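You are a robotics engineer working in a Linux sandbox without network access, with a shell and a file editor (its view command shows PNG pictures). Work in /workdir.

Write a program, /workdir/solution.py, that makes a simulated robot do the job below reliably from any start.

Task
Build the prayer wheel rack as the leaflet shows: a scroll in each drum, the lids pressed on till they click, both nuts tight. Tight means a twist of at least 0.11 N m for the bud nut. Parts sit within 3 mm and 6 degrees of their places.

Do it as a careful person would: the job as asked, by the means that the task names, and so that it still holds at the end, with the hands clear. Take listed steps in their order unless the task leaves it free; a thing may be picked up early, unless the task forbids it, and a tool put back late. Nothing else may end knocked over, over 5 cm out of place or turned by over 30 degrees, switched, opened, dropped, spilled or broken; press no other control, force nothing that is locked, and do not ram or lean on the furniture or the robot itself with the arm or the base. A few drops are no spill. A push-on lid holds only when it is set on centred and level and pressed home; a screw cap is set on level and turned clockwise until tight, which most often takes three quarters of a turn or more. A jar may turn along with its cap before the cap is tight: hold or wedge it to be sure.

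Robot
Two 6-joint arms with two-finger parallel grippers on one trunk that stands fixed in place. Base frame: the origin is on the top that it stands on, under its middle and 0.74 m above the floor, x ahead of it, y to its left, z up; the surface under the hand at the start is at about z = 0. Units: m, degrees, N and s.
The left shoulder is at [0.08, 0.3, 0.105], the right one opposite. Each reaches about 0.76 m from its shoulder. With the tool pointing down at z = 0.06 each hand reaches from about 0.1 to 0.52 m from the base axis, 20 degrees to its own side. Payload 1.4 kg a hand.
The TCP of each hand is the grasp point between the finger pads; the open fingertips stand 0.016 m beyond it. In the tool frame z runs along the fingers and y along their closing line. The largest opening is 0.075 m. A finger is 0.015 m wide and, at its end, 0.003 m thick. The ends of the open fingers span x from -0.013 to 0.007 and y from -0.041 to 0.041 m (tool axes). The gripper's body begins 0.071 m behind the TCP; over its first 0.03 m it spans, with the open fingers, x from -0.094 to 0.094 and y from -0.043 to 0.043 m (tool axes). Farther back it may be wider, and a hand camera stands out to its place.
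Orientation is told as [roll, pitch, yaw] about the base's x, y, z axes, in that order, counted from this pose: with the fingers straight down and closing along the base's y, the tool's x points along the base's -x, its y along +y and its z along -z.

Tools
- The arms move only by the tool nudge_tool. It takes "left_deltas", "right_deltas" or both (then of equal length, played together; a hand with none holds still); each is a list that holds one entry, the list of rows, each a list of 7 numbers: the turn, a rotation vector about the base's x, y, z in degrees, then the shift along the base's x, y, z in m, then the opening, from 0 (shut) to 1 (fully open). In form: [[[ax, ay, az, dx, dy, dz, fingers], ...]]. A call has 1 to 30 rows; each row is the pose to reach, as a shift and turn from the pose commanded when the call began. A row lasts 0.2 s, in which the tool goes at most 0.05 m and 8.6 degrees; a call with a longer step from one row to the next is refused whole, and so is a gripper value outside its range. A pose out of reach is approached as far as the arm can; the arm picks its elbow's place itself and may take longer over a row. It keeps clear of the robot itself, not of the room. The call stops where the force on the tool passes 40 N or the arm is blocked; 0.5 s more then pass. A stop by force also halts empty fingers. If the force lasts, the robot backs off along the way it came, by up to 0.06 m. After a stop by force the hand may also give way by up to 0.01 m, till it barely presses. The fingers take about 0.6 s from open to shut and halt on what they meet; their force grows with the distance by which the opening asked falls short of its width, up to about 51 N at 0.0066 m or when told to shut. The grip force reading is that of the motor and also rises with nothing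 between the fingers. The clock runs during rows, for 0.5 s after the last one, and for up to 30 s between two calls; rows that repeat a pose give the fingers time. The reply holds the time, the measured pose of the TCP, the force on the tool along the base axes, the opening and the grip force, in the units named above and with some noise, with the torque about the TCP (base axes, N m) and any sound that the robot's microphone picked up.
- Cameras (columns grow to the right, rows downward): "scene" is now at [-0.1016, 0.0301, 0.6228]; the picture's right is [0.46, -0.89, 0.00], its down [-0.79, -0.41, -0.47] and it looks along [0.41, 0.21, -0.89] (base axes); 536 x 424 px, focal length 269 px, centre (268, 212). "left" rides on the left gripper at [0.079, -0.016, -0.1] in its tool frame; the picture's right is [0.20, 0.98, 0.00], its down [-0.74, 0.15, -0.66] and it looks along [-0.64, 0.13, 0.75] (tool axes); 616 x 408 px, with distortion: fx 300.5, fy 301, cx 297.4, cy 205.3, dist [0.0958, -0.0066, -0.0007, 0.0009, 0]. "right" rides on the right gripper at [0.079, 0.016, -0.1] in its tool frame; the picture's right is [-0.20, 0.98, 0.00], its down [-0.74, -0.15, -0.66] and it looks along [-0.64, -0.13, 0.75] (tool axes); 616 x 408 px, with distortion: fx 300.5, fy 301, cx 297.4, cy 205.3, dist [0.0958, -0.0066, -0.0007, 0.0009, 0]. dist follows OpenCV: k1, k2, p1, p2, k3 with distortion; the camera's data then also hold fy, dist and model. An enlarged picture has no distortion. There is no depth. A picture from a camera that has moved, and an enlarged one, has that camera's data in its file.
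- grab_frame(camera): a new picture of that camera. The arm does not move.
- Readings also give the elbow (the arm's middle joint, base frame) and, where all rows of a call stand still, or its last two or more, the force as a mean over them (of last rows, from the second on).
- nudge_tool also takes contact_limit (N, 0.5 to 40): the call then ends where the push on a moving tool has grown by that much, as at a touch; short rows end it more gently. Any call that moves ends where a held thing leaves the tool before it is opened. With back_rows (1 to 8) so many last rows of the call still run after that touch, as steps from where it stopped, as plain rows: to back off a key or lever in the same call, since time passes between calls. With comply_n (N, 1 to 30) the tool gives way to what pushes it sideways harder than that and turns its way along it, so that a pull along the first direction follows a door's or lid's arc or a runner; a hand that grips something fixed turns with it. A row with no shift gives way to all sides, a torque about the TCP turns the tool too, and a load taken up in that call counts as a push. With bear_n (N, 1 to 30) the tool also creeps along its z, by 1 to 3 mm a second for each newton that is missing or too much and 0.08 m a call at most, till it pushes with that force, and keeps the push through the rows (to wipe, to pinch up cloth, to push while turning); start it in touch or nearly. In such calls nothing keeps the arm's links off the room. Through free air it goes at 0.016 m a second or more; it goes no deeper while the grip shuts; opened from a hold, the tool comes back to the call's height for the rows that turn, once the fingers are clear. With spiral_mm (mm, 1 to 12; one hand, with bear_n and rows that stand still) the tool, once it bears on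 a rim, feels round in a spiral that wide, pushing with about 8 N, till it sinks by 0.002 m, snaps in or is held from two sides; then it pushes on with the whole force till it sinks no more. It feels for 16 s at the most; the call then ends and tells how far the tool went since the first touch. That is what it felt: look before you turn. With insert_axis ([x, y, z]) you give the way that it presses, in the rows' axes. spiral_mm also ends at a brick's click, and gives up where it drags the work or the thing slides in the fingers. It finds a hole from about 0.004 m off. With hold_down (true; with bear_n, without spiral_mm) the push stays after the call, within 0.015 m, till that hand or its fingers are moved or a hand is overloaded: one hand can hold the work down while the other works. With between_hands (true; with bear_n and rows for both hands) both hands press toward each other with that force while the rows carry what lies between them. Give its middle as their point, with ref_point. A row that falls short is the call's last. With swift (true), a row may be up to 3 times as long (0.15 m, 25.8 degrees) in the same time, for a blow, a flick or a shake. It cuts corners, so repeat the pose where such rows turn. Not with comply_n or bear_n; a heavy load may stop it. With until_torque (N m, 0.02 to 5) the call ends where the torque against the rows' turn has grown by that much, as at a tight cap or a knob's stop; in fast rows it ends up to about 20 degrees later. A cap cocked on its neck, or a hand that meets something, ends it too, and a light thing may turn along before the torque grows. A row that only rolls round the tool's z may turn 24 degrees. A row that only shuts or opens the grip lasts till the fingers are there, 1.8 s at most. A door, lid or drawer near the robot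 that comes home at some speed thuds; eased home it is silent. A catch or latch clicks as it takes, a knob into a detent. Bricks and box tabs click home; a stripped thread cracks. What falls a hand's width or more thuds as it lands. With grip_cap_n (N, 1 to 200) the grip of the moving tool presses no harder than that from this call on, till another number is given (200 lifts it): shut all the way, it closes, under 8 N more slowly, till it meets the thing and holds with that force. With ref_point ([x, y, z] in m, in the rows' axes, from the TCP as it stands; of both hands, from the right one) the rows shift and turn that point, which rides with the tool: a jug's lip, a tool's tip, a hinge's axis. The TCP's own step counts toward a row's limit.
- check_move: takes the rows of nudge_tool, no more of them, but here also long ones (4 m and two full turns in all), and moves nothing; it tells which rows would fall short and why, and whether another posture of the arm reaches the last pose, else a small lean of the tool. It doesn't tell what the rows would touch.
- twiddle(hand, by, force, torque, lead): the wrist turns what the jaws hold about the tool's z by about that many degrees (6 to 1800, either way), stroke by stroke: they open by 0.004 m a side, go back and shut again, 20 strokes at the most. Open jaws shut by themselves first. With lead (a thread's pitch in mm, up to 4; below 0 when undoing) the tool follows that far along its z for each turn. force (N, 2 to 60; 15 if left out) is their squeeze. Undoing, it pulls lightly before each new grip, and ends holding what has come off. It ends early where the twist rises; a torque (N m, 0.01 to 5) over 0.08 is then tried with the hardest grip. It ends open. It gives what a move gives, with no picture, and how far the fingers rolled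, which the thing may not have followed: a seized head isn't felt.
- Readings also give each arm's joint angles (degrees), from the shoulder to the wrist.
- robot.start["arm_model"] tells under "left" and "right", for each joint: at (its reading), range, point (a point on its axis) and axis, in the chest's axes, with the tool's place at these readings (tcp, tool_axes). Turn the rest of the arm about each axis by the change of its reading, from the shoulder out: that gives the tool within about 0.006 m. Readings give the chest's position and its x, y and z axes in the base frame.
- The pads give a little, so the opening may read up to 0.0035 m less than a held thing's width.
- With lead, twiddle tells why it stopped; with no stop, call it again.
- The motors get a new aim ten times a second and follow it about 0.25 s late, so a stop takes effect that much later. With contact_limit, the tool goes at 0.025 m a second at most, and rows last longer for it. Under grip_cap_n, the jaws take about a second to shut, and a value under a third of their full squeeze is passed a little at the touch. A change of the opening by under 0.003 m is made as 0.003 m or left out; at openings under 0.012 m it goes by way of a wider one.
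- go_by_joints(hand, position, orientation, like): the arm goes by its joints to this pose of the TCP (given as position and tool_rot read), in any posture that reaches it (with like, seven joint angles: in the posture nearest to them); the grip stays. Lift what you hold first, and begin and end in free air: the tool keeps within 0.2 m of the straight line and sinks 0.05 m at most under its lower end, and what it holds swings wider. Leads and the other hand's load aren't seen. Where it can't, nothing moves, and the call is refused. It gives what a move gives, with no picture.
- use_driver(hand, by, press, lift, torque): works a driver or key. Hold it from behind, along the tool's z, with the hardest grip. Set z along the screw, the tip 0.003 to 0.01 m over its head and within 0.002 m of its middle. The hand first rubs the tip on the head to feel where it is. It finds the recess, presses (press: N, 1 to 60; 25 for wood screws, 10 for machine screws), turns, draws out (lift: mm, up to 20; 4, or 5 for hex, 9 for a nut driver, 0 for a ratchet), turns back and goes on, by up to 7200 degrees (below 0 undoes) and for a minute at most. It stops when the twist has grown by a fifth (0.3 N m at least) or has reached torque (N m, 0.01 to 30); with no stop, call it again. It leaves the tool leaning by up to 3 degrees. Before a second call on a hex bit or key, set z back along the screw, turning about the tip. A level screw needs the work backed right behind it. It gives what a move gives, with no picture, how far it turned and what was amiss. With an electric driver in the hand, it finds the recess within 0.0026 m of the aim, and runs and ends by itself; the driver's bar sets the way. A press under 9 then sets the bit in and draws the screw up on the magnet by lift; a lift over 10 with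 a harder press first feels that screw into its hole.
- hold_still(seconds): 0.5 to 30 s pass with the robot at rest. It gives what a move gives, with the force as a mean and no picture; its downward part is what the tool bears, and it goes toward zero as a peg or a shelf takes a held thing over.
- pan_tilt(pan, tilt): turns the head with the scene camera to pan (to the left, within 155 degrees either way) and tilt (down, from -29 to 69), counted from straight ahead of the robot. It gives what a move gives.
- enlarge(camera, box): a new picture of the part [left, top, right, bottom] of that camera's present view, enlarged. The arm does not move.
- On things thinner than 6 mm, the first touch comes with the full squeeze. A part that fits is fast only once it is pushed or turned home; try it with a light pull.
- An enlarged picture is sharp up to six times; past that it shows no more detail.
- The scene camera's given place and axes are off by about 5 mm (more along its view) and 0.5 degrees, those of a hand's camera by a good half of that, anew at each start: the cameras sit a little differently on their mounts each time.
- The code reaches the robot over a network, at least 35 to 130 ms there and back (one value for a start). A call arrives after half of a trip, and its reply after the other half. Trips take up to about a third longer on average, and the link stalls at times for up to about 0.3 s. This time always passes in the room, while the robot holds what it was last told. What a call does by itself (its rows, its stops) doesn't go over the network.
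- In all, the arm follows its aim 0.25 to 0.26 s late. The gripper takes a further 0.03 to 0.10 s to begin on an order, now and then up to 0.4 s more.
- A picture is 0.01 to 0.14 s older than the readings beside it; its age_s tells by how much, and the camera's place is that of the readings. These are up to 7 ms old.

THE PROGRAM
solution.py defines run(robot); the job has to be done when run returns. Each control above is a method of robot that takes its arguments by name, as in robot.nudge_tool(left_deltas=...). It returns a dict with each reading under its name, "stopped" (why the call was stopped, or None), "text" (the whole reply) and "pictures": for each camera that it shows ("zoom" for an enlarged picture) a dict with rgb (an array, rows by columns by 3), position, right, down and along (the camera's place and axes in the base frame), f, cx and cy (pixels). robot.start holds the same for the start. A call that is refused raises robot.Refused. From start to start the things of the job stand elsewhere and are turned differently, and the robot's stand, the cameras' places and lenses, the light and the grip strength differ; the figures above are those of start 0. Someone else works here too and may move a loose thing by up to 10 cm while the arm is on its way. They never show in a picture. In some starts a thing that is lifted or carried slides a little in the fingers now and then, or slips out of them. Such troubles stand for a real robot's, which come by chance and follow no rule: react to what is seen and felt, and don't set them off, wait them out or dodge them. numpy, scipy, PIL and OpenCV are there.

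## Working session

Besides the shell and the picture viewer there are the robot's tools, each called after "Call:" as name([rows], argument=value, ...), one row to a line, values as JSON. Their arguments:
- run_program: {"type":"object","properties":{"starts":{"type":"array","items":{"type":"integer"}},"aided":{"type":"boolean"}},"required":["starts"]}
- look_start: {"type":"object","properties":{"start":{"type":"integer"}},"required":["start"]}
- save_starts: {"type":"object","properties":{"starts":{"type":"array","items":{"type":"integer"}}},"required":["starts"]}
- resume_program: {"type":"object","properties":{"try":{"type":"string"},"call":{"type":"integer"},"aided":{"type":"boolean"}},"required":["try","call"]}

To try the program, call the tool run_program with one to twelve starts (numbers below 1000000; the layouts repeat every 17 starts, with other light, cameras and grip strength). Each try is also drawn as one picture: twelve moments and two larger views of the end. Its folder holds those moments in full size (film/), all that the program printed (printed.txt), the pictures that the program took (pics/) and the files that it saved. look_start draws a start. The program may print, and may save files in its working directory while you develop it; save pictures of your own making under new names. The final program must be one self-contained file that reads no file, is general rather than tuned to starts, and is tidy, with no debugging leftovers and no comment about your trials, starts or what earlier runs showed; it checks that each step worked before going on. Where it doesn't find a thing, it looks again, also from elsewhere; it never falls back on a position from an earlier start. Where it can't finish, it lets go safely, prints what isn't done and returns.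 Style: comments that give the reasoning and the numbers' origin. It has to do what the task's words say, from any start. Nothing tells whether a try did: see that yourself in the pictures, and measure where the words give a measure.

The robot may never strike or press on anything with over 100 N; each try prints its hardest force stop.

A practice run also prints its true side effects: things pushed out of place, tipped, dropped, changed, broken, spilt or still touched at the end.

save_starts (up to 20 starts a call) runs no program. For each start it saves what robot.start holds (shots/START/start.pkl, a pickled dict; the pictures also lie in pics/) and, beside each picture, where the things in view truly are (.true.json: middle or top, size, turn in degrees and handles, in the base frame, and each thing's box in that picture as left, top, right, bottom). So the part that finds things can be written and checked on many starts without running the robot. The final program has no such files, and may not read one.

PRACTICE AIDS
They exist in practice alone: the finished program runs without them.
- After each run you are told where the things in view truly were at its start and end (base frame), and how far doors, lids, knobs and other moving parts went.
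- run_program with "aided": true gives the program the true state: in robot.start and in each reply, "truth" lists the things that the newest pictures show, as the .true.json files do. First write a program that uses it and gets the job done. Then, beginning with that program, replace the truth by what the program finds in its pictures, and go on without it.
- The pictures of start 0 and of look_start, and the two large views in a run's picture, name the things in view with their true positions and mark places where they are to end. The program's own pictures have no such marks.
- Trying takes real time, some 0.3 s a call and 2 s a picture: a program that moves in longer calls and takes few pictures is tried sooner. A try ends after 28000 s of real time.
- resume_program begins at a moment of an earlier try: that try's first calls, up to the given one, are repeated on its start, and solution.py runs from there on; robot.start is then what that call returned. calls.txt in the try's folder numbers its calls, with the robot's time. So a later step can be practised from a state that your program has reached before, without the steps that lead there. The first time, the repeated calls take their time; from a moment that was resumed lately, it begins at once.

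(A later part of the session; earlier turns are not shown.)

```bash
cd /workdir; cat src/b_vision.py
```

```text
# ---------------------------------------------------------------------------------------------
# Pictures, and shapes whose outlines are fitted to them
# ---------------------------------------------------------------------------------------------

FAR = 3.0
WOOD = np.array([0.26, 0.4])  # the table's colour in a camera of average cast


def sample(image, uv):
    """Bilinear samples of an image at an array of pixel positions."""
    flat = uv.reshape(-1, 2).astype(np.float32)
    if not len(flat):
        return np.zeros(uv.shape[:-1] + image.shape[2:])
    rows = np.pad(flat, ((0, -len(flat) % 1024), (0, 0))).reshape(-1, 1024, 2)
    out = cv2.remap(image, rows, None, cv2.INTER_LINEAR, borderMode=cv2.BORDER_REPLICATE)
    return out.reshape(-1, *image.shape[2:])[:len(flat)].reshape(uv.shape[:-1] + image.shape[2:])


class View:
    """A picture with its lens, and maps (0 to 1) of where it shows which material."""

    def __init__(self, picture, cast=(0, 0)):
        self.picture = picture  #DEV
        self.rgb = cv2.GaussianBlur(picture["rgb"].astype(np.float32), (0, 0), 0.6)
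        self.size = np.array(self.rgb.shape[1::-1])
        self.f = np.array([picture["f"], picture.get("fy", picture["f"])])
        self.centre = np.array([picture["cx"], picture["cy"]]) - 0.5  # as an index, not a corner
        self.dist = np.array(picture.get("dist", np.zeros(5)), float)
        self.told = shift(*picture["position"])
        axes = np.array([picture["right"], picture["down"], picture["along"]]).T
        self.told[:3, :3] = Rotation.from_matrix(axes).as_matrix()
        # Ratios of the channels don't depend on the brightness. With u = log R/G, v = log G/B, less
        # the camera's cast, the table is at WOOD, grey and white are near (0.05, 0.05), brass and
        # paper at v > 0.9, copper at u > 0.6, and lacquer, even with a sheen, at u > v + 0.2.
        self.hue = (-np.diff(np.log(self.rgb + 4)) - cast).astype(np.float32)
        u, v = self.hue[..., 0], self.hue[..., 1]
        gold = ramp(v, 0.55, 0.9)
        self.warmth, self.robot = u + v, np.full_like(u, FAR)  # how near the robot's body is
        self.maps = {"gold": gold,
                     "copper": np.maximum(gold, ramp(u, 0.4, 0.62) * ramp(v, 0.25, 0.45)),
                     "red": ramp(u - v, 0.03, 0.22) * ramp(u, 0.08, 0.18),
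                     "black": ramp(self.rgb[..., 0], 110, 70) * ramp(u + v, 0.75, 0.5),
                     "wall": ramp(u + v, 0.42, 0.34) * ramp(u, -0.08, 0),
                     "wood": ((np.abs(u - 0.28) < 0.17) & (np.abs(v - 0.42) < 0.2)).astype(np.float32)}

    def project(self, P):
        """Pixels of points given in the camera's axes."""
        depth = np.maximum(P[..., 2], 1e-3)
        x, y = P[..., 0] / depth, P[..., 1] / depth
        k1, k2, p1, p2, _ = self.dist
        r2 = np.minimum(x * x + y * y, 4)
        k = 1 + r2 * (k1 + k2 * r2)
        return np.stack([x * k + 2 * p1 * x * y + p2 * (r2 + 2 * x * x),
                         y * k + p1 * (r2 + 2 * y * y) + 2 * p2 * x * y], -1) * self.f + self.centre

    def on_level(self, camera, uv, z):
        """Where the ray of a pixel meets the level z, or None."""
        plain = np.reshape((uv - self.centre) / self.f, (1, 1, 2))
        ray = camera[:3, :3] @ np.r_[cv2.undistortPoints(plain, np.eye(3), self.dist).ravel(), 1]
        return camera[:3, 3] + ray * (z - camera[2, 3]) / ray[2] if ray[2] < -0.1 else None

    def inside(self, uv, margin=2):
        return ((uv > margin) & (uv < self.size - 1 - margin)).all(-1)

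    def shows(self, uv, depth):
        return self.inside(uv) & (sample(self.robot, uv) > depth) & (depth > 0.02)


# Each shape gives its outline as seen from an eye (points, and the outward normals of the planes
# of sight through them), and tells which points it hides from that eye. Shapes are given in mm.

class Box:
    def __init__(self, centre, size, colour="red", bevel=0):
        self.centre, self.half = np.multiply(centre, MM), np.multiply(size, MM / 2)
        self.colour, self.bevel = colour, bevel * MM

    def outline(self, eye):
        e, core, P, N = eye - self.centre, self.half - self.bevel, [], []
        for k, a, b in itertools.product(range(3), (-1, 1), (-1, 1)):
            i, j = (k + 1) % 3, (k + 2) % 3
            if (e[i] * a > self.half[i]) != (e[j] * b > self.half[j]):
                count = max(2, round(self.half[k] / (2.5 * MM)))
                Q = np.zeros((count, 3))
                Q[:, k] = ((np.arange(count) + 0.5) / count * 2 - 1) * (core[k] - MM)
                Q[:, i], Q[:, j] = a * core[i], b * core[j]
                n = unit(np.cross(np.eye(3)[k], Q - e))
                N.append(n * np.sign(n[:, i] * a + n[:, j] * b)[:, None])
                P.append(self.centre + Q + self.bevel * N[-1])
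        return np.vstack(P + [np.zeros((0, 3))]), np.vstack(N + [np.zeros((0, 3))])

    def hides(self, eye, P, grow):
        d = eye - P + 1e-12
        a, b = (self.centre - self.half - grow - P) / d, (self.centre + self.half + grow - P) / d
        near, far = np.minimum(a, b).max(1), np.maximum(a, b).min(1)
        return (far > near) & (far > 0) & (near < 1)

    def distance(self, P):
        d = np.abs(P - self.centre) - self.half + self.bevel
        return norm(np.maximum(d, 0), axis=-1) + np.minimum(d.max(-1), 0) - self.bevel


class Turned:
    """A convex body of revolution; the profile lists (radius, height) from the bottom up. One can
    look into it from above through its bore. Its outline has a point every pitch."""

    def __init__(self, profile, colour, x=0, pitch=2, bore=0):
        self.r, self.z, self.bore = *np.transpose(profile) * MM, bore * MM
        self.centre, self.colour, self.pitch = np.array([x * MM, 0, 0]), colour, pitch * MM

    def outline(self, eye):
        e, r, z = eye - self.centre, self.r, self.z
        # Each face (bottom, the bands, top) is seen up to some angle round from the eye's side.
        # A band ends there in a straight edge; a corner ring shows between two such angles.
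        n = np.vstack([[0, -1], unit(np.c_[np.diff(z), -np.diff(r)]), [0, 1]])
        cosine = (n[:, 0] * np.r_[r[0], r] - n[:, 1] * (e[2] - np.r_[z[0], z])) / np.maximum(
            n[:, 0] * norm(e[:2]), 1e-9)
        end, rows = np.arccos(np.clip(cosine, -1, 1)), []  # angle, radius, height, tangent
        for k in range(len(r)):
            count = round(abs(end[k + 1] - end[k]) * r[k] / self.pitch)
            rows += [(end[k] + (end[k + 1] - end[k]) * (i + 0.5) / count, r[k], z[k], 0, 1, 0)
                     for i in range(count)]
            if k + 1 < len(r) and abs(cosine[k + 1]) < 1:
                dr, dz = r[k + 1] - r[k], z[k + 1] - z[k]
                count = round(np.hypot(dr, dz) / self.pitch)
                rows += [(end[k + 1], r[k] + dr * (i + 0.5) / count, z[k] + dz * (i + 0.5) / count,
                          dr, 0, dz) for i in range(count)]
        rows = np.reshape(rows, (-1, 6))
        rows = np.vstack([rows, rows * [-1, 1, 1, 1, 1, 1]])
        a = np.arctan2(e[1], e[0]) + rows[:, 0]
        out = np.c_[np.cos(a), np.sin(a), 0 * a]
        Q = rows[:, 1:2] * out + rows[:, 2:3] * UP
        N = unit(np.cross(rows[:, 3:4] * out + rows[:, 4:5] * np.cross(UP, out) + rows[:, 5:] * UP, Q - e))
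        return self.centre + Q, N * np.sign(((Q - z.mean() * UP) * N).sum(1))[:, None]

    def beyond(self, p):
        """How far points, counted from its centre, lie outside the profile (negative inside)."""
        return np.hypot(p[..., 0], p[..., 1]) - np.interp(p[..., 2], self.z, self.r)

    def hides(self, eye, P, grow):
        p, d = P - self.centre, eye - P + 1e-12
        a, b = (d[:, :2] ** 2).sum(1), (p[:, :2] * d[:, :2]).sum(1)
        root = np.sqrt(np.maximum(b * b - a * ((p[:, :2] ** 2).sum(1) - (self.r.max() + grow) ** 2), 0))
        low, high = (self.z[0] - grow - p[:, 2]) / d[:, 2], (self.z[-1] + grow - p[:, 2]) / d[:, 2]
        near = np.maximum(np.maximum((-b - root) / a, np.minimum(low, high)), 0)
        far = np.minimum(np.minimum((-b + root) / a, np.maximum(low, high)), 1)
        t = near[:, None] + (far - near)[:, None] * np.linspace(0.03, 0.97, 7)
        rays = p[:, None] + t[..., None] * d[:, None]
        solid = (self.beyond(rays) < grow) & (norm(rays[..., :2], axis=-1) > self.bore - grow)
        return (far > near) & solid.any(1)

    def distance(self, P):
        p = P - self.centre
        d = np.stack([self.beyond(p), np.maximum(self.z[0] - p[..., 2], p[..., 2] - self.z[-1])], -1)
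        return norm(np.maximum(d, 0), axis=-1) + np.minimum(d.max(-1), 0)


class Ring:
    """A circle that shows as a plain edge from above (facing 1) or from below (facing -1)."""
    colour = "plain"

    def __init__(self, r, z, x=0, facing=1):
        self.r, self.centre, self.facing = r * MM, np.array([x, 0, z]) * MM, facing

    def outline(self, eye):
        count = max(12, round(np.pi * self.r / MM)) * int((eye - self.centre)[2] * self.facing > 0)
        a = np.linspace(0, 2 * np.pi, count, endpoint=False)
        out = np.c_[np.cos(a), np.sin(a), 0 * a]
        Q = self.centre + self.r * out
        N = unit(np.cross(np.cross(UP, out), Q - eye))
        return Q, N * np.sign((N * out).sum(1))[:, None]

    def hides(self, eye, P, grow):
        return np.zeros(len(P), bool)

    def distance(self, P):
        return np.ones(P.shape[:-1])


class Wedge:
    """A length of one finger between two sections, each (z, x back, x front, y inside, y outside)."""

    def __init__(self, sections, width, side, colour):
        self.corners = np.array([[(back, inner, z), (front, inner, z), (front, outer, z), (back, outer, z)]
                                 for z, back, front, inner, outer in sections]) * MM
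        self.corners[..., 1] = side * (self.corners[..., 1] + width / 2)
        a, b = self.corners
        self.middle, self.colour = self.corners.mean((0, 1)), colour
        normals = np.vstack([unit(np.cross(np.roll(a, -1, 0) - a, b - a)), UP, UP])
        points = np.vstack([a, a[0], b[0]])
        self.normals = normals * np.sign(((points - self.middle) * normals).sum(1))[:, None]
        self.levels = (self.normals * points).sum(1)

    def outline(self, eye):
        seen, (a, b) = self.normals @ eye > self.levels, self.corners
        lines = [(a[k], b[k]) for k in range(4) if seen[k] != seen[k - 1 if k else 3]]
        lines += [(a[k], a[(k + 1) % 4]) for k in range(4) if seen[k] != seen[4] and a[0, 2] > 0.015]
        P, N = [np.zeros((0, 3))], [np.zeros((0, 3))]
        for start, end in lines:
            count = max(2, round(norm(end - start) / (1.5 * MM)))
            P.append(start + (end - start) * ((np.arange(count) + 0.5) / count)[:, None])
            n = unit(np.cross(end - start, P[-1] - eye))
            N.append(n * np.sign(((P[-1] - self.middle) * n).sum(1))[:, None])
        return np.vstack(P), np.vstack(N)

    def hides(self, eye, P, grow):
        rate = (eye - P) @ self.normals.T + 1e-12
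        t = (self.levels + grow - P @ self.normals.T) / rate
        near, far = np.where(rate < 0, t, 0).max(1), np.where(rate > 0, t, 1).min(1)
        return far > np.maximum(near, 0)


def outline(shapes, T, others=()):
    """Visible outline points, normals and materials of a model that stands at T before the camera.
    others lists what may hide it, as (pose before the camera, shapes)."""
    eye = inv(T)[:3, 3]
    pieces = [(i, *shape.outline(eye)) for i, shape in enumerate(shapes) if shape.colour]
    P, N = np.vstack([p[1] for p in pieces]), np.vstack([p[2] for p in pieces])
    owner = np.concatenate([np.full(len(p[1]), p[0]) for p in pieces])
    C = np.array([shapes[i].colour for i in owner], str)
    before, keep = P + unit(eye - P) * 2 * MM, np.ones(len(P), bool)
    behind = P + 0.5 * (P - eye) + 1.2 * MM * N  # an edge doesn't show against its own material
    for i, shape in enumerate(shapes):
        alike = (C == shape.colour) & (shape.colour in ("red", "copper", "gold"))
        keep &= (owner == i) | ~shape.hides(eye, np.where(alike[:, None], behind, before), 0.2 * MM)
    for pose, screen in others:
        far_eye, far_points = inv(pose)[:3, 3], apply(inv(pose) @ T, before)
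        for shape in screen:
            keep &= ~shape.hides(far_eye, far_points, 0.6 * MM)
    return P[keep], N[keep], C[keep]


def in_pixels(view, T, P, N):
    """Outline points in the picture: pixels, normals, pixels per step of the model, and if in view."""
    points, normals, tiny = apply(T, P), N @ T[:3, :3].T, 1e-5
    uv = view.project(points)
    along = unit(view.project(points + tiny * np.cross(normals, unit(points))) - uv)
    n = np.c_[along[:, 1], -along[:, 0]]
    rate = ((view.project(points + tiny * normals) - uv) * n).sum(1)[:, None] / tiny
    return uv, n * np.sign(rate), np.c_[np.cross(P, N), N] * np.abs(rate), view.shows(uv, points[:, 2])


def search(view, shapes, T, cov, others=(), seed=0, rounds=6, count=400):
    """Coarse pose (model to camera): an annealed random search, within the covariance cov, for the
    outline that has the model's material on its inner side and not on its outer side."""
    rng, root, colour = np.random.default_rng(seed), np.linalg.cholesky(cov), shapes[0].colour
    X = np.zeros((1, 6))
    for level in range(rounds):
        best, width = T @ step(root @ X[0]), 0.5 ** level
        P, N, C = outline(shapes, best, others if level > 1 else ())
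        pick = np.flatnonzero(C == colour)
        pick = pick[::max(1, len(pick) // 120)]
        uv, n, J, shown = in_pixels(view, best, P[pick], N[pick])
        if shown.sum() < 5:
            break
        doubt = np.sqrt(np.median(((J[shown] @ root) ** 2).sum(1))) * width
        blur = max(1.0, min(0.3 * doubt, 0.2 * np.ptp(uv[shown], axis=0).min()))
        if doubt < 0.7:
            break
        image = cv2.GaussianBlur(view.maps[colour], (0, 0), 0.7 * blur)
        X = np.vstack([X, X[rng.integers(len(X), size=count)] + rng.normal(size=(count, 6)) * width])
        D = X @ root.T
        R = T[:3, :3] @ Rotation.from_rotvec(D[:, :3]).as_matrix()
        U = view.project(P[pick] @ R.transpose(0, 2, 1) + apply(T, D[:, 3:])[:, None])
        contrast = (sample(image, U - 1.3 * blur * n) - sample(image, U + 1.3 * blur * n)) * view.inside(U, 0)
        score = contrast.sum(1) / max(shown.sum(), 0.3 * len(pick)) - 0.004 * (X ** 2).sum(1)
        X = X[np.argsort(-score)[:count // (20 if level < rounds // 2 else 60)]]
    return T @ step(root @ X[0])


def edges(view, uv, n, C, reach):
    """The four likeliest edges along each normal: their offsets in pixels and their weights."""
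    d = np.arange(-reach - 3, reach + 3.01, 0.5)
    line, across = uv[:, None] + d[:, None] * n[:, None], np.c_[-n[:, 1], n[:, 0]][:, None]
    rgb = sum(sample(view.rgb, line + k * across) for k in (-1.2, 0, 1.2)) / 3
    change, light = norm(rgb[:, 8:-4] - rgb[:, 4:-8], axis=2), rgb.mean(2) + 25
    inner, outer, fits = light[:, 2:-10], light[:, 10:-2], np.ones(change.shape)
    contrast, warmth = change / np.sqrt(inner * outer), sample(view.warmth, line)
    warmer = warmth[:, 2:-10] - warmth[:, 10:-2]
    for colour in set(C):
        k = C == colour
        if colour in view.maps:  # that material inside, and best another one outside
            m = sample(view.maps[colour], line[k])
            fits[k] = 0.25 * m[:, 1:-11] + 0.75 * np.clip(m[:, 1:-11] - m[:, 11:-1], -0.3, 1)
        if colour == "gold":  # where brass mirrors something pale, it is still the warmer side
            fits[k] = np.maximum(fits[k], 0.5 * ramp(warmer[k], 0.15, 0.45))
        if colour == "copper":  # the drum's print pales at its very edge, so copper close by will do
            fits[k] = np.maximum(fits[k], 0.4 * (1 - m[:, 11:-1]) * m.max(1).mean())
        if colour == "steel":  # greyer than what lies behind it
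            fits[k] = ramp(warmer[k], 0.02, -0.12)
    weight = np.maximum(fits, 0) * contrast / (contrast + 0.12) * view.inside(line[:, 6:-6], 1)
    before, here, after = change[:, :-2], change[:, 1:-1], change[:, 2:]
    weight = weight[:, 1:-1] * ((here >= before) & (here > after))
    offset = d[7:-7] + 0.25 * (before - after) / np.minimum(before - 2 * here + after, -1e-6)
    offset += (0.4 * (outer - inner) / (outer + inner))[:, 1:-1]  # blur lets the light side grow
    best = np.argsort(-weight, 1)[:, :4]
    return np.take_along_axis(offset, best, 1), np.take_along_axis(weight, best, 1)


def fit(view, shapes, T, prior, cov, others=()):
    """Fine pose from the edges near the outline at T, weighed against the pose prior (covariance
    cov). Returns the pose, its covariance, the share of the outline found and its point count."""
    # A seventh unknown lets blur and shading swell the whole outline by some 0.3 pixels, which
    # would otherwise pass for nearness. In close views the model's own error outweighs the pixel.
    W, reaches = np.pad(inv(cov), (0, 1)) + np.diag([0] * 6 + [0.3 ** -2]), [7, 4, 3]
    fuzz = np.clip(0.25 * MM * view.f[0] / norm(T[:3, 3]), 1, 2.5)
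    for _ in range(9):
        reach = fuzz * reaches[0]
        P, N, C = outline(shapes, T, others)
        uv, n, J, shown = in_pixels(view, T, P, N)
        if shown.sum() < 8:
            return T, cov, 0.0, 0
        offset, weight = edges(view, uv[shown], n[shown], C[shown], reach)
        J, x, off_prior = np.c_[J, C != "plain"][shown], np.zeros(7), np.r_[gap(prior, T), 0]
        for sigma in np.geomspace(0.45 * reach, 0.16 * reach, 6):
            w = weight * np.exp(-0.5 * ((offset - (J @ x)[:, None]) / sigma) ** 2)
            w /= w.sum(1, keepdims=True) + 0.08
            found = w.sum(1)
            # Neighbouring points err alike, so each counts as twice as noisy as it is.
            H = J.T @ (J * found[:, None]) / (2 * sigma) ** 2 + W
            x = np.linalg.solve(H, J.T @ (w * offset).sum(1) / (2 * sigma) ** 2 - W @ off_prior)
        T = T @ step(x[:6])
        if np.abs(J[:, :6] @ x[:6]).max() < 0.3 * reach:  # settled at this reach
            reaches.pop(0)
            if not reaches:
                break
    fit.last = dict(P=P[shown], M=N[shown], C=C[shown], J=J, w=found, swell=x[6], sigma=sigma, res=(w * offset).sum(1) / np.maximum(found, 1e-9) - J @ x)  #DEV
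    return T, inv(H)[:6, :6], found.mean(), len(found)
```

```bash
cd /workdir; cat src/c_models.py; cat dev/lib.py | head -60; cat dev/plan_test.py; cat dev/fake.py | head -90
```

```text
# ---------------------------------------------------------------------------------------------
# The things of the job and the robot's body, in mm. The sizes were measured by fitting these very
# shapes to close pictures. A model's origin is the middle of its underside.
# ---------------------------------------------------------------------------------------------

SPINDLES, STUDS = (-76, 0, 76), (-128, 128)
BASE_TOP, SPINDLE_TOP, STUD_TOP = 26, 118, 131
NUT_ENTERS = 3.8  # how far a nut goes over its stud before the thread has to be turned
PRESSES = (8, 14, 20, 26, 31, 36)  # N; a lid takes 5 to 25, and the joints' friction some more
TURNS = 9  # at most; at a pitch of 1 mm the rest of the way takes about six
TIGHT = 0.19  # N m: the 0.11 that is asked for, and more than twice the readings' noise on top

SHAPES = {
    "stand": [Box((0, 0, 13.85), (290, 83.8, 24.3), bevel=2)]
    + [Box((x, 0, 66.25), (22.3, 22.3, 80.5), bevel=2) for x in STUDS]
    + [Turned([(2.7, 106.5), (2.7, 128.8), (1.6, 130.3)], "steel", x) for x in STUDS]
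    + [Turned([(2.55, 26), (2.55, 114.8), (0.8, 117.7)], "steel", x, pitch=3) for x in SPINDLES],
    "bush": [Turned([(10, 0), (10, 9)], "gold", pitch=1.2), Ring(4, 9)],
    "drum": [Turned([(26.85, 40.5), (26.85, 45.9), (25.75, 48.4)], "copper", bore=23.5),
             Turned([(25.35, 0), (26.85, 2.2), (26.85, 8)], "copper", bore=23.5),
             Turned([(25.75, 8), (25.75, 40.5)], "copper", bore=23.5), Ring(23.55, 48.4), Ring(3, 0, facing=-1)],
    "scroll": [Turned([(18.3, 0), (19.35, 1), (19.35, 36.1), (18, 37.4)], "gold"), Ring(3.45, 35.5)],
    "lid": [Turned([(26.95, 5.5), (26.95, 8.9), (9, 13.4)], "gold"), Turned([(22.1, 0), (23.3, 5.5)], "gold"),
            Turned([(9, 9), (9, 25), (7.65, 26)], "plain", pitch=1.5), Ring(3, 26), Ring(3, 0, facing=-1)],
    "rail": [Box((0, 0, 7.5), (290.3, 30.2, 15))] + [Ring(3.3, 15, x) for x in SPINDLES]
    + [Ring(3.7, 15, x) for x in STUDS],
    "nut": [Turned([(10.4, 0), (12.95, 3.2), (12.9, 11.8), (5.4, 21.8), (0.65, 27.3)], "gold", pitch=1.5),
            Ring(10.4, 0, facing=-1), Ring(3, 0, facing=-1)],
}


class Kind:
    """How one kind of part is held and where it goes. Lengths are given in mm, forces in N."""

    def __init__(self, name, places, seat, height, width, low, pad, grip, weight):
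        self.name, self.places, self.grip, self.weight = name, places, grip, weight
        self.seat, self.height = seat * MM, height * MM  # its underside on the stand; its height
        self.width, self.low = width * MM, low * MM  # width where it is held; fingertips' height
        self.pad = np.array([pad[0], 0, pad[1]]) * MM  # the point of the pads that meets its axis
        self.tip = (STUD_TOP if name in ("rail", "nut") else SPINDLE_TOP) * MM
        self.rest = self.tip - NUT_ENTERS * MM if name == "nut" else self.seat  # where it is let go


# In the leaflet's order. Drum and scroll are held high, so that they hang plumb and the scroll can
# be let well into its drum; a lid is held by its knob. The weights are from how far the arm sags.
KINDS = {kind.name: kind for kind in (
    Kind("bush", SPINDLES, 26, 9, 20, 2.5, (-1, 11), 20, 0.2),
    Kind("drum", SPINDLES, 35, 48, 52, 27, (-5, 5), 30, 1.2),
    Kind("scroll", SPINDLES, 38.2, 37, 38, 24, (-2, 10), 12, 0.45),
    Kind("lid", SPINDLES, 77, 26, 18, 15.5, (-1, 11), 30, 0.45),
    Kind("rail", (0,), 106.4, 15, 30, 3, (-2, 10), 45, 1.0),
    Kind("nut", STUDS, 121.4, 27, 25.5, 3, (-1, 11), 40, 0.7))}


def tipped(name, waist, width, rights, rests):
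    """A kind of part once it has fallen over. It is then held across its waist (a height on its axis).
    Tilted by less than rights it falls back upright; otherwise it comes to one of its other rests."""
    kind = copy.copy(KINDS[name])
    kind.waist, kind.width, kind.rights, kind.rests = waist * MM, width * MM, rights, rests
    return kind


# The rests are the tilts of the profile's faces. A part tips where its middle passes over the edge
# of its underside; rights keeps some 5 degrees short of that.
TIPPED = {kind.name: kind for kind in (
    tipped("bush", 4.5, 20, 60, (90,)), tipped("drum", 24, 52, 43, (90, 180)), tipped("scroll", 18.7, 38, 40, (90,)),
    tipped("lid", 7.2, 54, 70, (138, 180)), tipped("nut", 7.5, 25.5, 38, (90, 128)))}


def lying(name, tilt):
    """The pose of a part whose top is tilted toward x, with its middle over the origin, touching z = 0."""
    if not tilt:
        return np.eye(4)
    T = turn(1, tilt) @ shift(z=-KINDS[name].height / 2)
    corners = [(side * r, 0, z) for s in SHAPES[name] if isinstance(s, Turned) for r, z in zip(s.r, s.z) for side in (-1, 1)]
    return shift(z=-apply(T, corners)[:, 2].min()) @ T


def assembly(done):
    """The stand's shapes with those of the finished parts, given as (name, place). The rail serves
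    as a landmark too; the others only hide things, for the drums' bright bands mislead a fit."""
    shapes = list(SHAPES["stand"])
    for name, place in done:
        if ({"bush": "drum", "scroll": "lid"}.get(name), place) not in done:  # else it is covered
            for shape in map(copy.copy, SHAPES[name]):
                shape.centre = shape.centre + (place * MM, 0, KINDS[name].seat)
                shape.colour = shape.colour if name == "rail" else None
                shapes.append(shape)
    return shapes


OPEN = 0.075
FINGER = [(15.5, -5.4, 5.5, 0, 2.8), (2.5, -17.5, 5.6, 0, 5.0), (-11.6, -30.1, 5.6, 0.85, 7.55),
          (-40.5, -56.7, 5.5, 2.7, 19.8), (-62, -85, 5.5, 3.5, 29)]


def finger_shapes(width):
    wedges = [Wedge(FINGER[i:i + 2], width, side, "black" if i < 3 else None)
              for side in (-1, 1) for i in range(4)]
    return wedges + [Box((-38, 0, -80), (106, 70 + width / MM, 40), None)]


def chain(start, end, radius, count):
    """Balls (x, y, z, radius) along a line."""
    return np.c_[np.linspace(start, end, count), np.full(count, radius)]


def hand_balls(hand, width):
    """The hand as balls in tool axes. Their radii include a margin that grows away from the tips."""
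    balls, table = [], np.array(FINGER)[::-1]
    for z in (15.5, 9, 2.5, -4, -11.6, -19, -26, -33, -40.5, -51, -62):
        back, front, _, thick = (np.interp(z, table[:, 0], table[:, k]) for k in range(1, 5))
        for side in (-1, 1):
            y = side * (width / 2 / MM + thick / 2)
            inset = min(thick / 2, (front - back) / 4)
            balls.append(chain((back + inset, y, z), (front - inset, y, z), thick / 2 + 0.5,
                               2 + int((front - back) / max(thick, 9))))
    balls += [chain((x, -36, -84), (x, 36, -84), 17, 5) for x in (-84, -64, -44, -24, -4)]
    balls += [chain((-44, 0, -120), (-44, 0, -165), 38, 3), chain((15, 0, -125), (65, 0, -115), 12, 4),
              [(89, -16 * SIDE[hand], -111, 25)]]  # motor, the camera's stalk, the camera
    return np.vstack(balls) * MM


def part_balls(name):
    if name == "rail":
        return np.vstack([chain((-138, y, 7.5), (138, y, 7.5), 8.5, 15) for y in (-7, 7)]) * MM
    kind = KINDS[name]
    r = 0.027 if name == "lid" else kind.width / 2
    return np.array([(r * np.cos(a), r * np.sin(a), z, MM) for a in np.radians(range(0, 360, 45))
                     for z in (0, kind.height)] + [(0, 0, 0, MM)])


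# The robot's own body, as large as it is taken to be by check_move, to whose answers these numbers
# were fitted: the arms' feet and columns, and the head's post, which leans back from the origin.
FEET = [Box((60, y, 0), (62, 203, 114), bevel=15) for y in (-300, 300)]
FIXED_BALLS = np.vstack([(60, y, z, r) for y in (-300, 300) for z, r in ((45, 34), (99, 56))]
                        + [chain((16, 0, 50), (-150, 0, 440), 22, 17), chain((-16, 0, 0), (-16, 0, 27), 58, 2)]) * MM


def link_balls(hand, q):
    """Balls for the upper arm (the first six), forearm and wrist; q may be an array of postures."""
    shoulder, elbow, pitch, yaw, tool = links(hand, q)
    pieces = [(shoulder, chain((-8, 0, 40), (-8, 0, 264), 41, 6)), (elbow, chain((-55, 0, 14), (-40, 0, 75), 48, 2)),
              (elbow, chain((-32, 0, 120), (0, 0, 252), 45, 4)), (yaw, chain((0, 0, 0), (0, 0, 0), 45, 1))]
    return np.concatenate([carried(T, balls * MM) for T, balls in pieces], -2)


def carried(T, balls):
    points = apply(T, balls[:, :3])
    return np.concatenate([points, np.broadcast_to(balls[:, 3:], points.shape[:-1] + (1,))], -1)
import glob,os,sys,pickle,json,time
sys.path[:0]=['/workdir','/workdir/dev']
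for _f in sorted(glob.glob('/workdir/src/*.py')): exec(compile(open(_f).read(),_f,'exec'))
exec(open('/workdir/dev/hooks.py').read())
from mont import mont
from scipy.spatial import cKDTree
np.set_printoptions(linewidth=220,precision=3,suppress=True)
def adjoint(T):
    R,t=T[:3,:3],T[:3,3]; A=np.zeros((6,6)); A[:3,:3]=A[3:,3:]=R; A[3:,:3]=np.cross(t,R.T).T; return A
def camcov(T,rot,mm):
    A=adjoint(inv(T)); return A@spread(rot,mm)@A.T
def draw(view,shapes,T,others=(),k=2,im=None,col=(0,255,0),gamma=1):
    if im is None: im=cv2.resize((255*(cv2.cvtColor(view.picture['rgb'],cv2.COLOR_RGB2BGR)/255.)**gamma).astype(np.uint8),None,fx=k,fy=k,interpolation=cv2.INTER_CUBIC)
    P,M,C=outline(shapes,T,others); uv,n,g,ok=in_pixels(view,T,P,M)
    for p in uv[ok]: cv2.circle(im,tuple(int(x) for x in np.round(((p+.5)*k-.5)*8)),7,col,-1,cv2.LINE_AA,3)
    return im
def refine(make,dims,free,obs,iters=6,minshare=0.35,prior=0.05):
    """obs: list of [view,T,cov,T0,others]"""
    dims=dict(dims)
    for it in range(iters):
        A=np.eye(len(free))*prior; b=np.zeros(len(free)); shares=[]; rs=[]; sw=[]
        for o in obs:
            v,T,cov,T0,others=o[:5]; S=make(**dims)
            T,c,sh,n=fit(v,S,T,T0,cov,others); F=fit.last; o[1]=T; shares.append(sh)
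            if sh<minshare: continue
            P0,M0,_=outline(S,T,others); D=[]; g=norm(F['J'][:,3:6],axis=1); sw.append(F['swell'])
            for k in free:
                d=dict(dims); d[k]+=0.01; P1,M1,_=outline(make(**d),T,others)
                j=cKDTree(np.c_[P1,M1*0.003]).query(np.c_[F['P'],F['M']*0.003])[1]
                D.append(np.clip(((P1[j]-F['P'])*F['M']).sum(1)/0.01,-0.002,0.002)*g)
            D=np.array(D).T; w=F['w']/(2*F['sigma'])**2; J=F['J']; W=np.pad(inv(cov),(0,1))+np.diag([0]*6+[0.3**-2]); H=J.T@(J*w[:,None])+W; B=J.T@(D*w[:,None])
            A+=D.T@(D*w[:,None])-B.T@np.linalg.solve(H,B); b+=D.T@(w*F['res'])-B.T@np.linalg.solve(H,J.T@(w*F['res'])-W@np.r_[gap(T0,T),F['swell']]); rs.append(np.sqrt((w*F['res']**2).sum()/w.sum()))
        x=np.linalg.solve(A,b)
        for k,dx in zip(free,x): dims[k]+=float(np.clip(dx,-1.5,1.5))
        if it in(0,iters-1): print(it,'share %.2f/%.2f rms %.3f swell %.2f+-%.2f'%(np.median(shares),min(shares),np.median(rs),np.mean(sw),np.std(sw)),{k:round(dims[k],2) for k in free})
    print('sd',np.round(np.sqrt(np.diag(inv(A))),2))
    return dims
def read_pose(r,h):
    T=shift(*r[h+'_position']); T[:3,:3]=Rotation.from_euler('xyz',r[h+'_tool_rot'],degrees=True).as_matrix(); return T@DOWN
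def load_fit(f):
    pic,name,prior,T,cov,oth,share,good=pickle.load(open(f,'rb')); pic['rgb']=cv2.imdecode(pic['rgb'],1); vw=View(pic)
    S=lambda s: assembly(pic.get('done',[])) if s=='stand' else SHAPES[s] if isinstance(s,str) else finger_shapes(s)
    return vw,S(name) if name!='fingers' else None,prior,T,cov,[(p,S(s)) for p,s in oth]
def marks(vw,T,k=2,crop=None):
    im=cv2.resize(vw.picture['rgb'][:,:,::-1],None,fx=k,fy=k,interpolation=cv2.INTER_CUBIC); Fl=fit.last
    for p,w in zip(vw.project(apply(T,Fl['P'])),Fl['w']): cv2.circle(im,tuple(int(x) for x in np.round(((p+.5)*k-.5)*8)),10,(0,255,0) if w>.5 else (255,0,255),-1,cv2.LINE_AA,3)
    return im if crop is None else im[int(crop[1]*k):int(crop[3]*k),int(crop[0]*k):int(crop[2]*k)]
def load_pic(run,name):
    j=json.load(open(f'/workdir/runs/{run}/pics/{name}.json')); j['rgb']=cv2.imread(f'/workdir/runs/{run}/pics/{name}.png')[:,:,::-1].copy(); return j
def load_ck(run,n):
    import gzip; return load_rig(None,pickle.load(gzip.open(f'/workdir/runs/{run}/ck/{n}.pkl.gz')))
def pic_names(run):
    L=[l.split() for l in open(f'/workdir/runs/{run}/calls.txt')]
    pics=sorted(glob.glob(f'/workdir/runs/{run}/pics/*.png'),key=lambda f:int(os.path.basename(f).split('_')[0]))[3:]
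    return dict(zip([int(l[0]) for l in L if len(l)>3 and l[3] in('grab_frame','enlarge')],[os.path.basename(p)[:-4] for p in pics]))
def sheet(ims,cols,out='/tmp/o.png'):
    h,w=max(i.shape[0] for i in ims),max(i.shape[1] for i in ims); S=np.zeros((h*((len(ims)+cols-1)//cols),w*cols,3),np.uint8)
    for k,i in enumerate(ims): S[k//cols*h:k//cols*h+i.shape[0],k%cols*w:k%cols*w+i.shape[1]]=i
    cv2.imwrite(out,S)
"""python dev/plan_test.py L [seed]: the whole job without pictures; the belief is the truth"""
import sys
exec(open('/workdir/dev/fake.py').read().split("if __name__")[0].replace("exec(compile(open('/workdir/solution.py').read(),'/workdir/solution.py','exec'))","exec(open('/workdir/dev/lib.py').read())"))
class Stub(Fake):
    def render(s,c,box=None): return s.S['pictures'][c]
    def fingers(s,h,w): s.w[h]=w if w>0 else WIDTH[0]
    def nudge_tool(s,**k):
        r=Fake.nudge_tool(s,**k); r['heard']='snap' if WIDTH[0]==KINDS['lid'].width else None; return r
WIDTH=[0]
def look(rig,arm,thing=None): return None
def examine(*a): return True
Rig.observe=lambda *a: True
Rig.picture=lambda *a: None
Rig.in_sight=lambda *a: False
Rig.survey=lambda *a: None
def explore(*a): pass
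def truth_error(*a): pass
def checkpoint(*a): pass
_reach=reach_for
def reach_for(rig,arm,part,goal): WIDTH[0]=part.kind.width; _reach(rig,arm,part,goal)
def gauge(*a): pass
def align(*a,**k): pass
def look_on_stand(*a): pass
LOADED=LOADED*0
def tighten(rig,nut):
    arm,hold,arc=choose_stroke(rig,nut); reach_for(rig,arm,nut,lambda height=0.0: shift(z=height)@nut.pose()@turn(2,arc[0])@hold); rig.finish(nut); rise(arm,0.05)
def setup(L,seed):
    R=Stub(L+17*seed)
    for h in SIDE: R.off[h]*=0
    rig=Rig(R); rng=np.random.default_rng(seed*17+L)
    for a in rig.arms: rig.belief.x[a.slot]=rng.multivariate_normal(np.zeros(len(a.slot)),a.unknown)*0.7*bool(seed)
    for k,x,y,yaw in layout(L):
        t=Thing(rig.belief,k,shift(x,y)@turn(2,yaw),on_table(1)); rig.things.append(t)
        if k=='stand': rig.stand=t
    seen={}
    for f in glob.glob(f'/workdir/shots/{L}/pics/*.true.json'):
        for t in json.load(open(f))['things']:
            if t['name'] not in NAMES.values() and 'size' in t and 'centre' in t: seen[(t['name'],tuple(t['centre']))]=t
    for t in seen.values():
        if max(t['size'])<0.6: rig.covered|=Box((0,0,0),np.array(t['size'])/MM).distance(apply(inv(shift(*t['centre'][:2])@turn(2,t.get('yaw',0))),GRID))<0.005
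    rig.bare=~rig.covered; rig.map_clutter()
    for k in KINDS:
        n=sum(t.name==k for t in rig.things)
        if n<len(KINDS[k].places):
            t=Thing(rig.belief,k,np.eye(4),on_table(1)); t.anchor=free_spots(rig,t)[0]; rig.things.append(t)
    for a in rig.arms: a.swing([tucked(a,a.q[0]),tucked(a,60*SIDE[a.hand])])
    return rig
if __name__=='__main__':
    L=int(sys.argv[1]); seed=int(sys.argv[2]) if sys.argv[2:] else 0
    os.makedirs(f'/workdir/fake/p{L}_{seed}',exist_ok=True); os.chdir(f'/workdir/fake/p{L}_{seed}'); t0=time.time()
    rig=setup(L,seed); import io
    with contextlib.redirect_stdout(io.StringIO()) as out: build(rig); stow(rig)
    print(L,seed,'done',len(rig.done),'clock %.0f real %.0f'%(rig.robot.clock,time.time()-t0),out.getvalue().replace('\n',' | ')[:420],flush=True)
"""offline stand-in: python fake.py START  (kinematics, flat pictures, no forces)"""
import sys,os,pickle,json,glob,time
exec(compile(open('/workdir/solution.py').read(),'/workdir/solution.py','exec'))
COL={'red':(120,35,38),'gold':(190,140,35),'plain':(150,105,25),'copper':(165,80,45),'steel':(150,150,150),'black':(45,45,45),None:(45,45,45),'white':(225,225,220)}
def layout(s):
    f='/workdir/dev/layouts.json'; L=json.load(open(f)) if os.path.exists(f) else {}
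    if str(s%17) in L: return L[str(s%17)]
    T={}
    for f in glob.glob(f'/workdir/shots/{s%17}/pics/*.true.json'):
        for t in json.load(open(f))['things']: T[(t['name'],tuple(t['centre']))]=t
    back={v:k for k,v in NAMES.items()}
    return [(back[t['name']],*t['centre'][:2],t['yaw']) for t in T.values() if t['name'] in back]
class Fake:
    class Refused(Exception): pass
    def __init__(s,n):
        s.S=S=pickle.load(open(f'/workdir/shots/{n%17}/start.pkl','rb')); s.rng=np.random.default_rng(n); s.clock=0; s.head=S['head pan, tilt']
        s.things=[dict(name=k,T=shift(x,y)@turn(2,yaw),held=None) for k,x,y,yaw in layout(n)]; s.q,s.cmd,s.off,s.w,s.lens={},{},{},{},{}
        for h in SIDE:
            T=shift(*S[h+'_position']); T[:3,:3]=Rotation.from_euler('xyz',S[h+'_tool_rot'],degrees=True).as_matrix(); T=T@DOWN
            s.cmd[h]=T; s.q[h]=inverse(h,T); s.off[h]=s.rng.normal(size=6)*1.5; s.w[h]=0.075; s.lens[h]=inv(T)@View(S['pictures'][h]).told
        s.scene0=View(S['pictures']['scene']).told; s.h0=s.headT()
        s.start=s.reply(); s.start['pictures']={c:s.render(c) for c in('left','right','scene')}
    def headT(s): return shift(-0.15,0,0.6)@turn(2,s.head[0])@turn(1,s.head[1])
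    def tool(s,h): return forward(h,s.q[h]+s.off[h])
    def reply(s,text='',stopped=None):
        r=dict(stopped=stopped,text=text,clock=s.clock,pictures={}); r['head pan, tilt']=s.head
        for h,sd in SIDE.items():
            a=s.q[h]; T=forward(h,a); r[h+'_position']=T[:3,3].round(4); r[h+'_tool_rot']=Rotation.from_matrix((T@DOWN)[:3,:3]).as_euler('xyz',degrees=True).round(1)
            r[h+'_joint angles']=np.round([-sd*a[0],a[1],0,a[2],a[3],sd*a[4]+90,sd*a[5]],1); r[h+'_gripper_width']=s.w[h]; r[h+'_gripper_force']=0
            for k in('ft_force','torque','mean force'): r[h+'_'+k]=[0,0,0]
        return r
    def pose(s,t): return s.tool(t['held'])@t['T'] if t['held'] else t['T']
    def render(s,c,box=None):
        p=dict(s.S['pictures'][c]); H,W=p['rgb'].shape[:2]
        if c=='scene': told=s.headT()@inv(s.h0)@s.scene0; cam=told@step(np.r_[.005,-.004,.003,.003,.002,.005])
        else: told=forward(c,s.q[c])@s.lens[c]; cam=s.tool(c)@s.lens[c]@step(np.r_[.003,0,.002,.001,-.002,.003])
        if box:
            assert 0<=box[0]<box[2]<=W and 0<=box[1]<box[3]<=H,box
            k=W/(box[2]-box[0]); p.update(f=p['f']*k,fy=p['f']*k,cx=(p['cx']-box[0])*k,cy=(p['cy']-box[1])*k,dist=[0]*5)
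        p.update(position=told[:3,3],right=told[:3,0],down=told[:3,1],along=told[:3,2])
        v=View({**p,'rgb':p['rgb'][:8,:8]}); im=np.empty((H*3,W*3,3),np.uint8); im[:]=(185,145,102); items=[]
        def add(T,shapes):
            for sh in shapes:
                if isinstance(sh,Wedge): P=sh.corners.reshape(-1,3)
                elif isinstance(sh,Box): P=sh.centre+np.array(list(itertools.product((-1,1),repeat=3)))*(sh.half-sh.bevel*.3)
                else: P=sh.outline(inv(T)[:3,3])[0]
                P=apply(T,P)
                if len(P)>2 and P[:,2].min()>0.012:
                    z=norm(P.mean(0))+(0.15 if isinstance(sh,Box) and sh.half[0]>.1 and sh.half[1]>.03 else 0)-(0.02 if isinstance(sh,Ring) else 0)
                    items.append((z,P,(90,40,15) if isinstance(sh,Ring) else COL[sh.colour]))
        for t in s.things: add(inv(cam)@s.pose(t),SHAPES[t['name']])
        for h in SIDE: add(inv(cam)@s.tool(h),finger_shapes(s.w[h])[:8])
        for z,P,col in sorted(items,key=lambda i:-i[0]): cv2.fillConvexPoly(im,cv2.convexHull(np.clip((v.project(P)*3+1)*16,-3e5,3e5).astype(np.int32)),col,cv2.LINE_8,4)
        p['rgb']=cv2.resize(im,(W,H),interpolation=cv2.INTER_AREA); return p
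    def grab_frame(s,camera): return dict(stopped=None,text='',pictures={camera:s.render(camera)})
    def enlarge(s,camera,box): return dict(stopped=None,text='',pictures={'zoom':s.render(camera,box)})
    def pan_tilt(s,pan,tilt): s.head=[pan,tilt]; s.clock+=1.5; return s.reply()
    def hold_still(s,seconds): s.clock+=seconds; return s.reply()
    def check_move(s,**k): return dict(stopped=None,text='every row is in reach')
    def go_by_joints(s,hand,position,orientation,like=None):
        T=shift(*position); T[:3,:3]=Rotation.from_euler('xyz',orientation,degrees=True).as_matrix(); s.aim(hand,T@DOWN); return s.reply()
    def aim(s,h,T):
        c=inverse(h,T); assert room_in_joints(c)>-0.1,c
        s.cmd[h]=T; L=LAG*s.rng.uniform(.9,1.1,6); s.q[h]=np.clip(s.q[h],c-L,c+L)
    def nudge_tool(s,left_deltas=None,right_deltas=None,**k):
        for h,rows in(('left',left_deltas),('right',right_deltas)):
            if not rows: continue
            rows=np.array(rows[0]); assert 1<=len(rows)<=30 and np.isfinite(rows).all(); T0=s.cmd[h]
            for r in rows:
                T=T0.copy(); T[:3,3]+=r[3:6]; T[:3,:3]=Rotation.from_rotvec(r[:3],degrees=True).as_matrix()@T0[:3,:3]; d=gap(s.cmd[h],T)
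                assert norm(d[3:])<=.05 and norm(d[:3])<=np.radians(8.6),d
                s.aim(h,T); s.fingers(h,r[6]*OPEN); s.clock+=.2
        s.clock+=.6; r=s.reply(); r['heard']='snap' if any(t['held'] and t['name']=='lid' and s.pose(t)[2,3]<0.075 for t in s.things) and s.clock-getattr(s,'t',0)>0 and len((left_deltas or right_deltas)[0])==3 else None; return r
    def fingers(s,h,w):
        held=[t for t in s.things if t['held']==h]
        if held:
            t=held[0]; K=KINDS[t['name']]
            if w>s.w[h]:
                T=s.pose(t); t['held']=None; st=[t for t in s.things if t['name']=='stand'][0]['T']; L=inv(st)@T; x=min(K.places,key=lambda x:abs(x*MM-L[0,3]))
                if norm(L[:2,3]-[x*MM,0])<.004 and L[2,3]<K.tip: t['T']=st@shift(x*MM,0,K.seat); print('seated',t['name'],x,'off',(L[:3,3]-[x*MM,0,K.seat])*1000)
                else:
                    tl=np.degrees(np.arccos(np.clip(T[2,2],-1,1))); K2=TIPPED.get(t['name']); rest=0
                    if K2: rest=int(outcome(K2,np.array([tl]))[0][0]) if tl>K2.rights+5 else 0
                    m=apply(T,K.height/2*UP); t['T']=shift(*m[:2])@turn(2,heading(T[:3,2] if rest else T[:3,0]))@lying(t['name'],rest); print('put',t['name'],m,'tilt %.0f rest'%tl,rest)
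                s.w[h]=w
            return
        s.w[h]=w
        for t in s.things:
            K=(TIPPED if t['T'][2,2]<0.9 and not t['held'] else KINDS).get(t['name'])
            if K and w<K.width and not t['held']:
```

```bash
cd /workdir; sed -i "/run.endswith('168') and side>0/d" dev/t76.py; cd dev; OMP_NUM_THREADS=1 python t76.py | cut -c1-200
```

```text
121 ['left 0.017 call 887 ball 25 at [0.19 0.53 0.3 ]', 'right 0.209 call 189 ball 27 at [ 0.46 -0.27  0.12]']
123 ['left 0.010 call 192 ball 25 at [0.15 0.55 0.28]', 'right 0.205 call 379 ball 25 at [0.13 0.26 0.17]']
124 ['left 0.112 call 169 ball 25 at [0.04 0.56 0.1 ]', 'right 0.050 call 161 ball 25 at [ 0.24 -0.5   0.29]']
127 ['left -0.025 call 83 ball 25 at [0.14 0.56 0.29]', 'right 0.194 call 301 ball 25 at [-0.12 -0.05  0.16]']
128 ['left 0.021 call 160 ball 25 at [-0.05  0.52  0.15]', 'right 0.324 call 705 ball 27 at [ 0.38 -0.43  0.21]']
131 ['left 0.101 call 2651 ball 32 at [0.05 0.85 0.19]', 'right 0.002 call 2763 ball 25 at [ 0.28 -0.51  0.22]']
137 ['left 0.114 call 51 ball 6 at [-0.05  0.34  0.39]', 'right 0.175 call 1083 ball 25 at [ 0.47 -0.19  0.14]']
140 ['left -0.007 call 554 ball 5 at [-0.03  0.37  0.33]', 'right 0.261 call 719 ball 27 at [ 0.49 -0.04  0.11]']
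153 ['left 0.151 call 269 ball 25 at [0.08 0.58 0.12]', 'right 0.048 call 928 ball 25 at [ 0.24 -0.51  0.29]']
157 ['left 0.010 call 933 ball 25 at [0.15 0.55 0.28]', 'right 0.169 call 806 ball 32 at [ 0.65 -0.19  0.17]']
158 ['left 0.109 call 137 ball 25 at [0.03 0.56 0.12]', 'right 0.017 call 271 ball 23 at [ 0.3  -0.44  0.32]']
161 ['left -0.037 call 999 ball 25 at [0.14 0.56 0.29]', 'right 0.093 call 204 ball 27 at [ 0.51 -0.05  0.16]']
165 ['left 0.151 call 504 ball 23 at [0.19 0.8  0.21]', 'right 0.044 call 853 ball 25 at [ 0.24 -0.5   0.29]']
168 ['left -0.042 call 455 ball 25 at [0.18 0.61 0.29]', 'right 0.130 call 363 ball 57 at [ 0.69 -0.2   0.07]']
```

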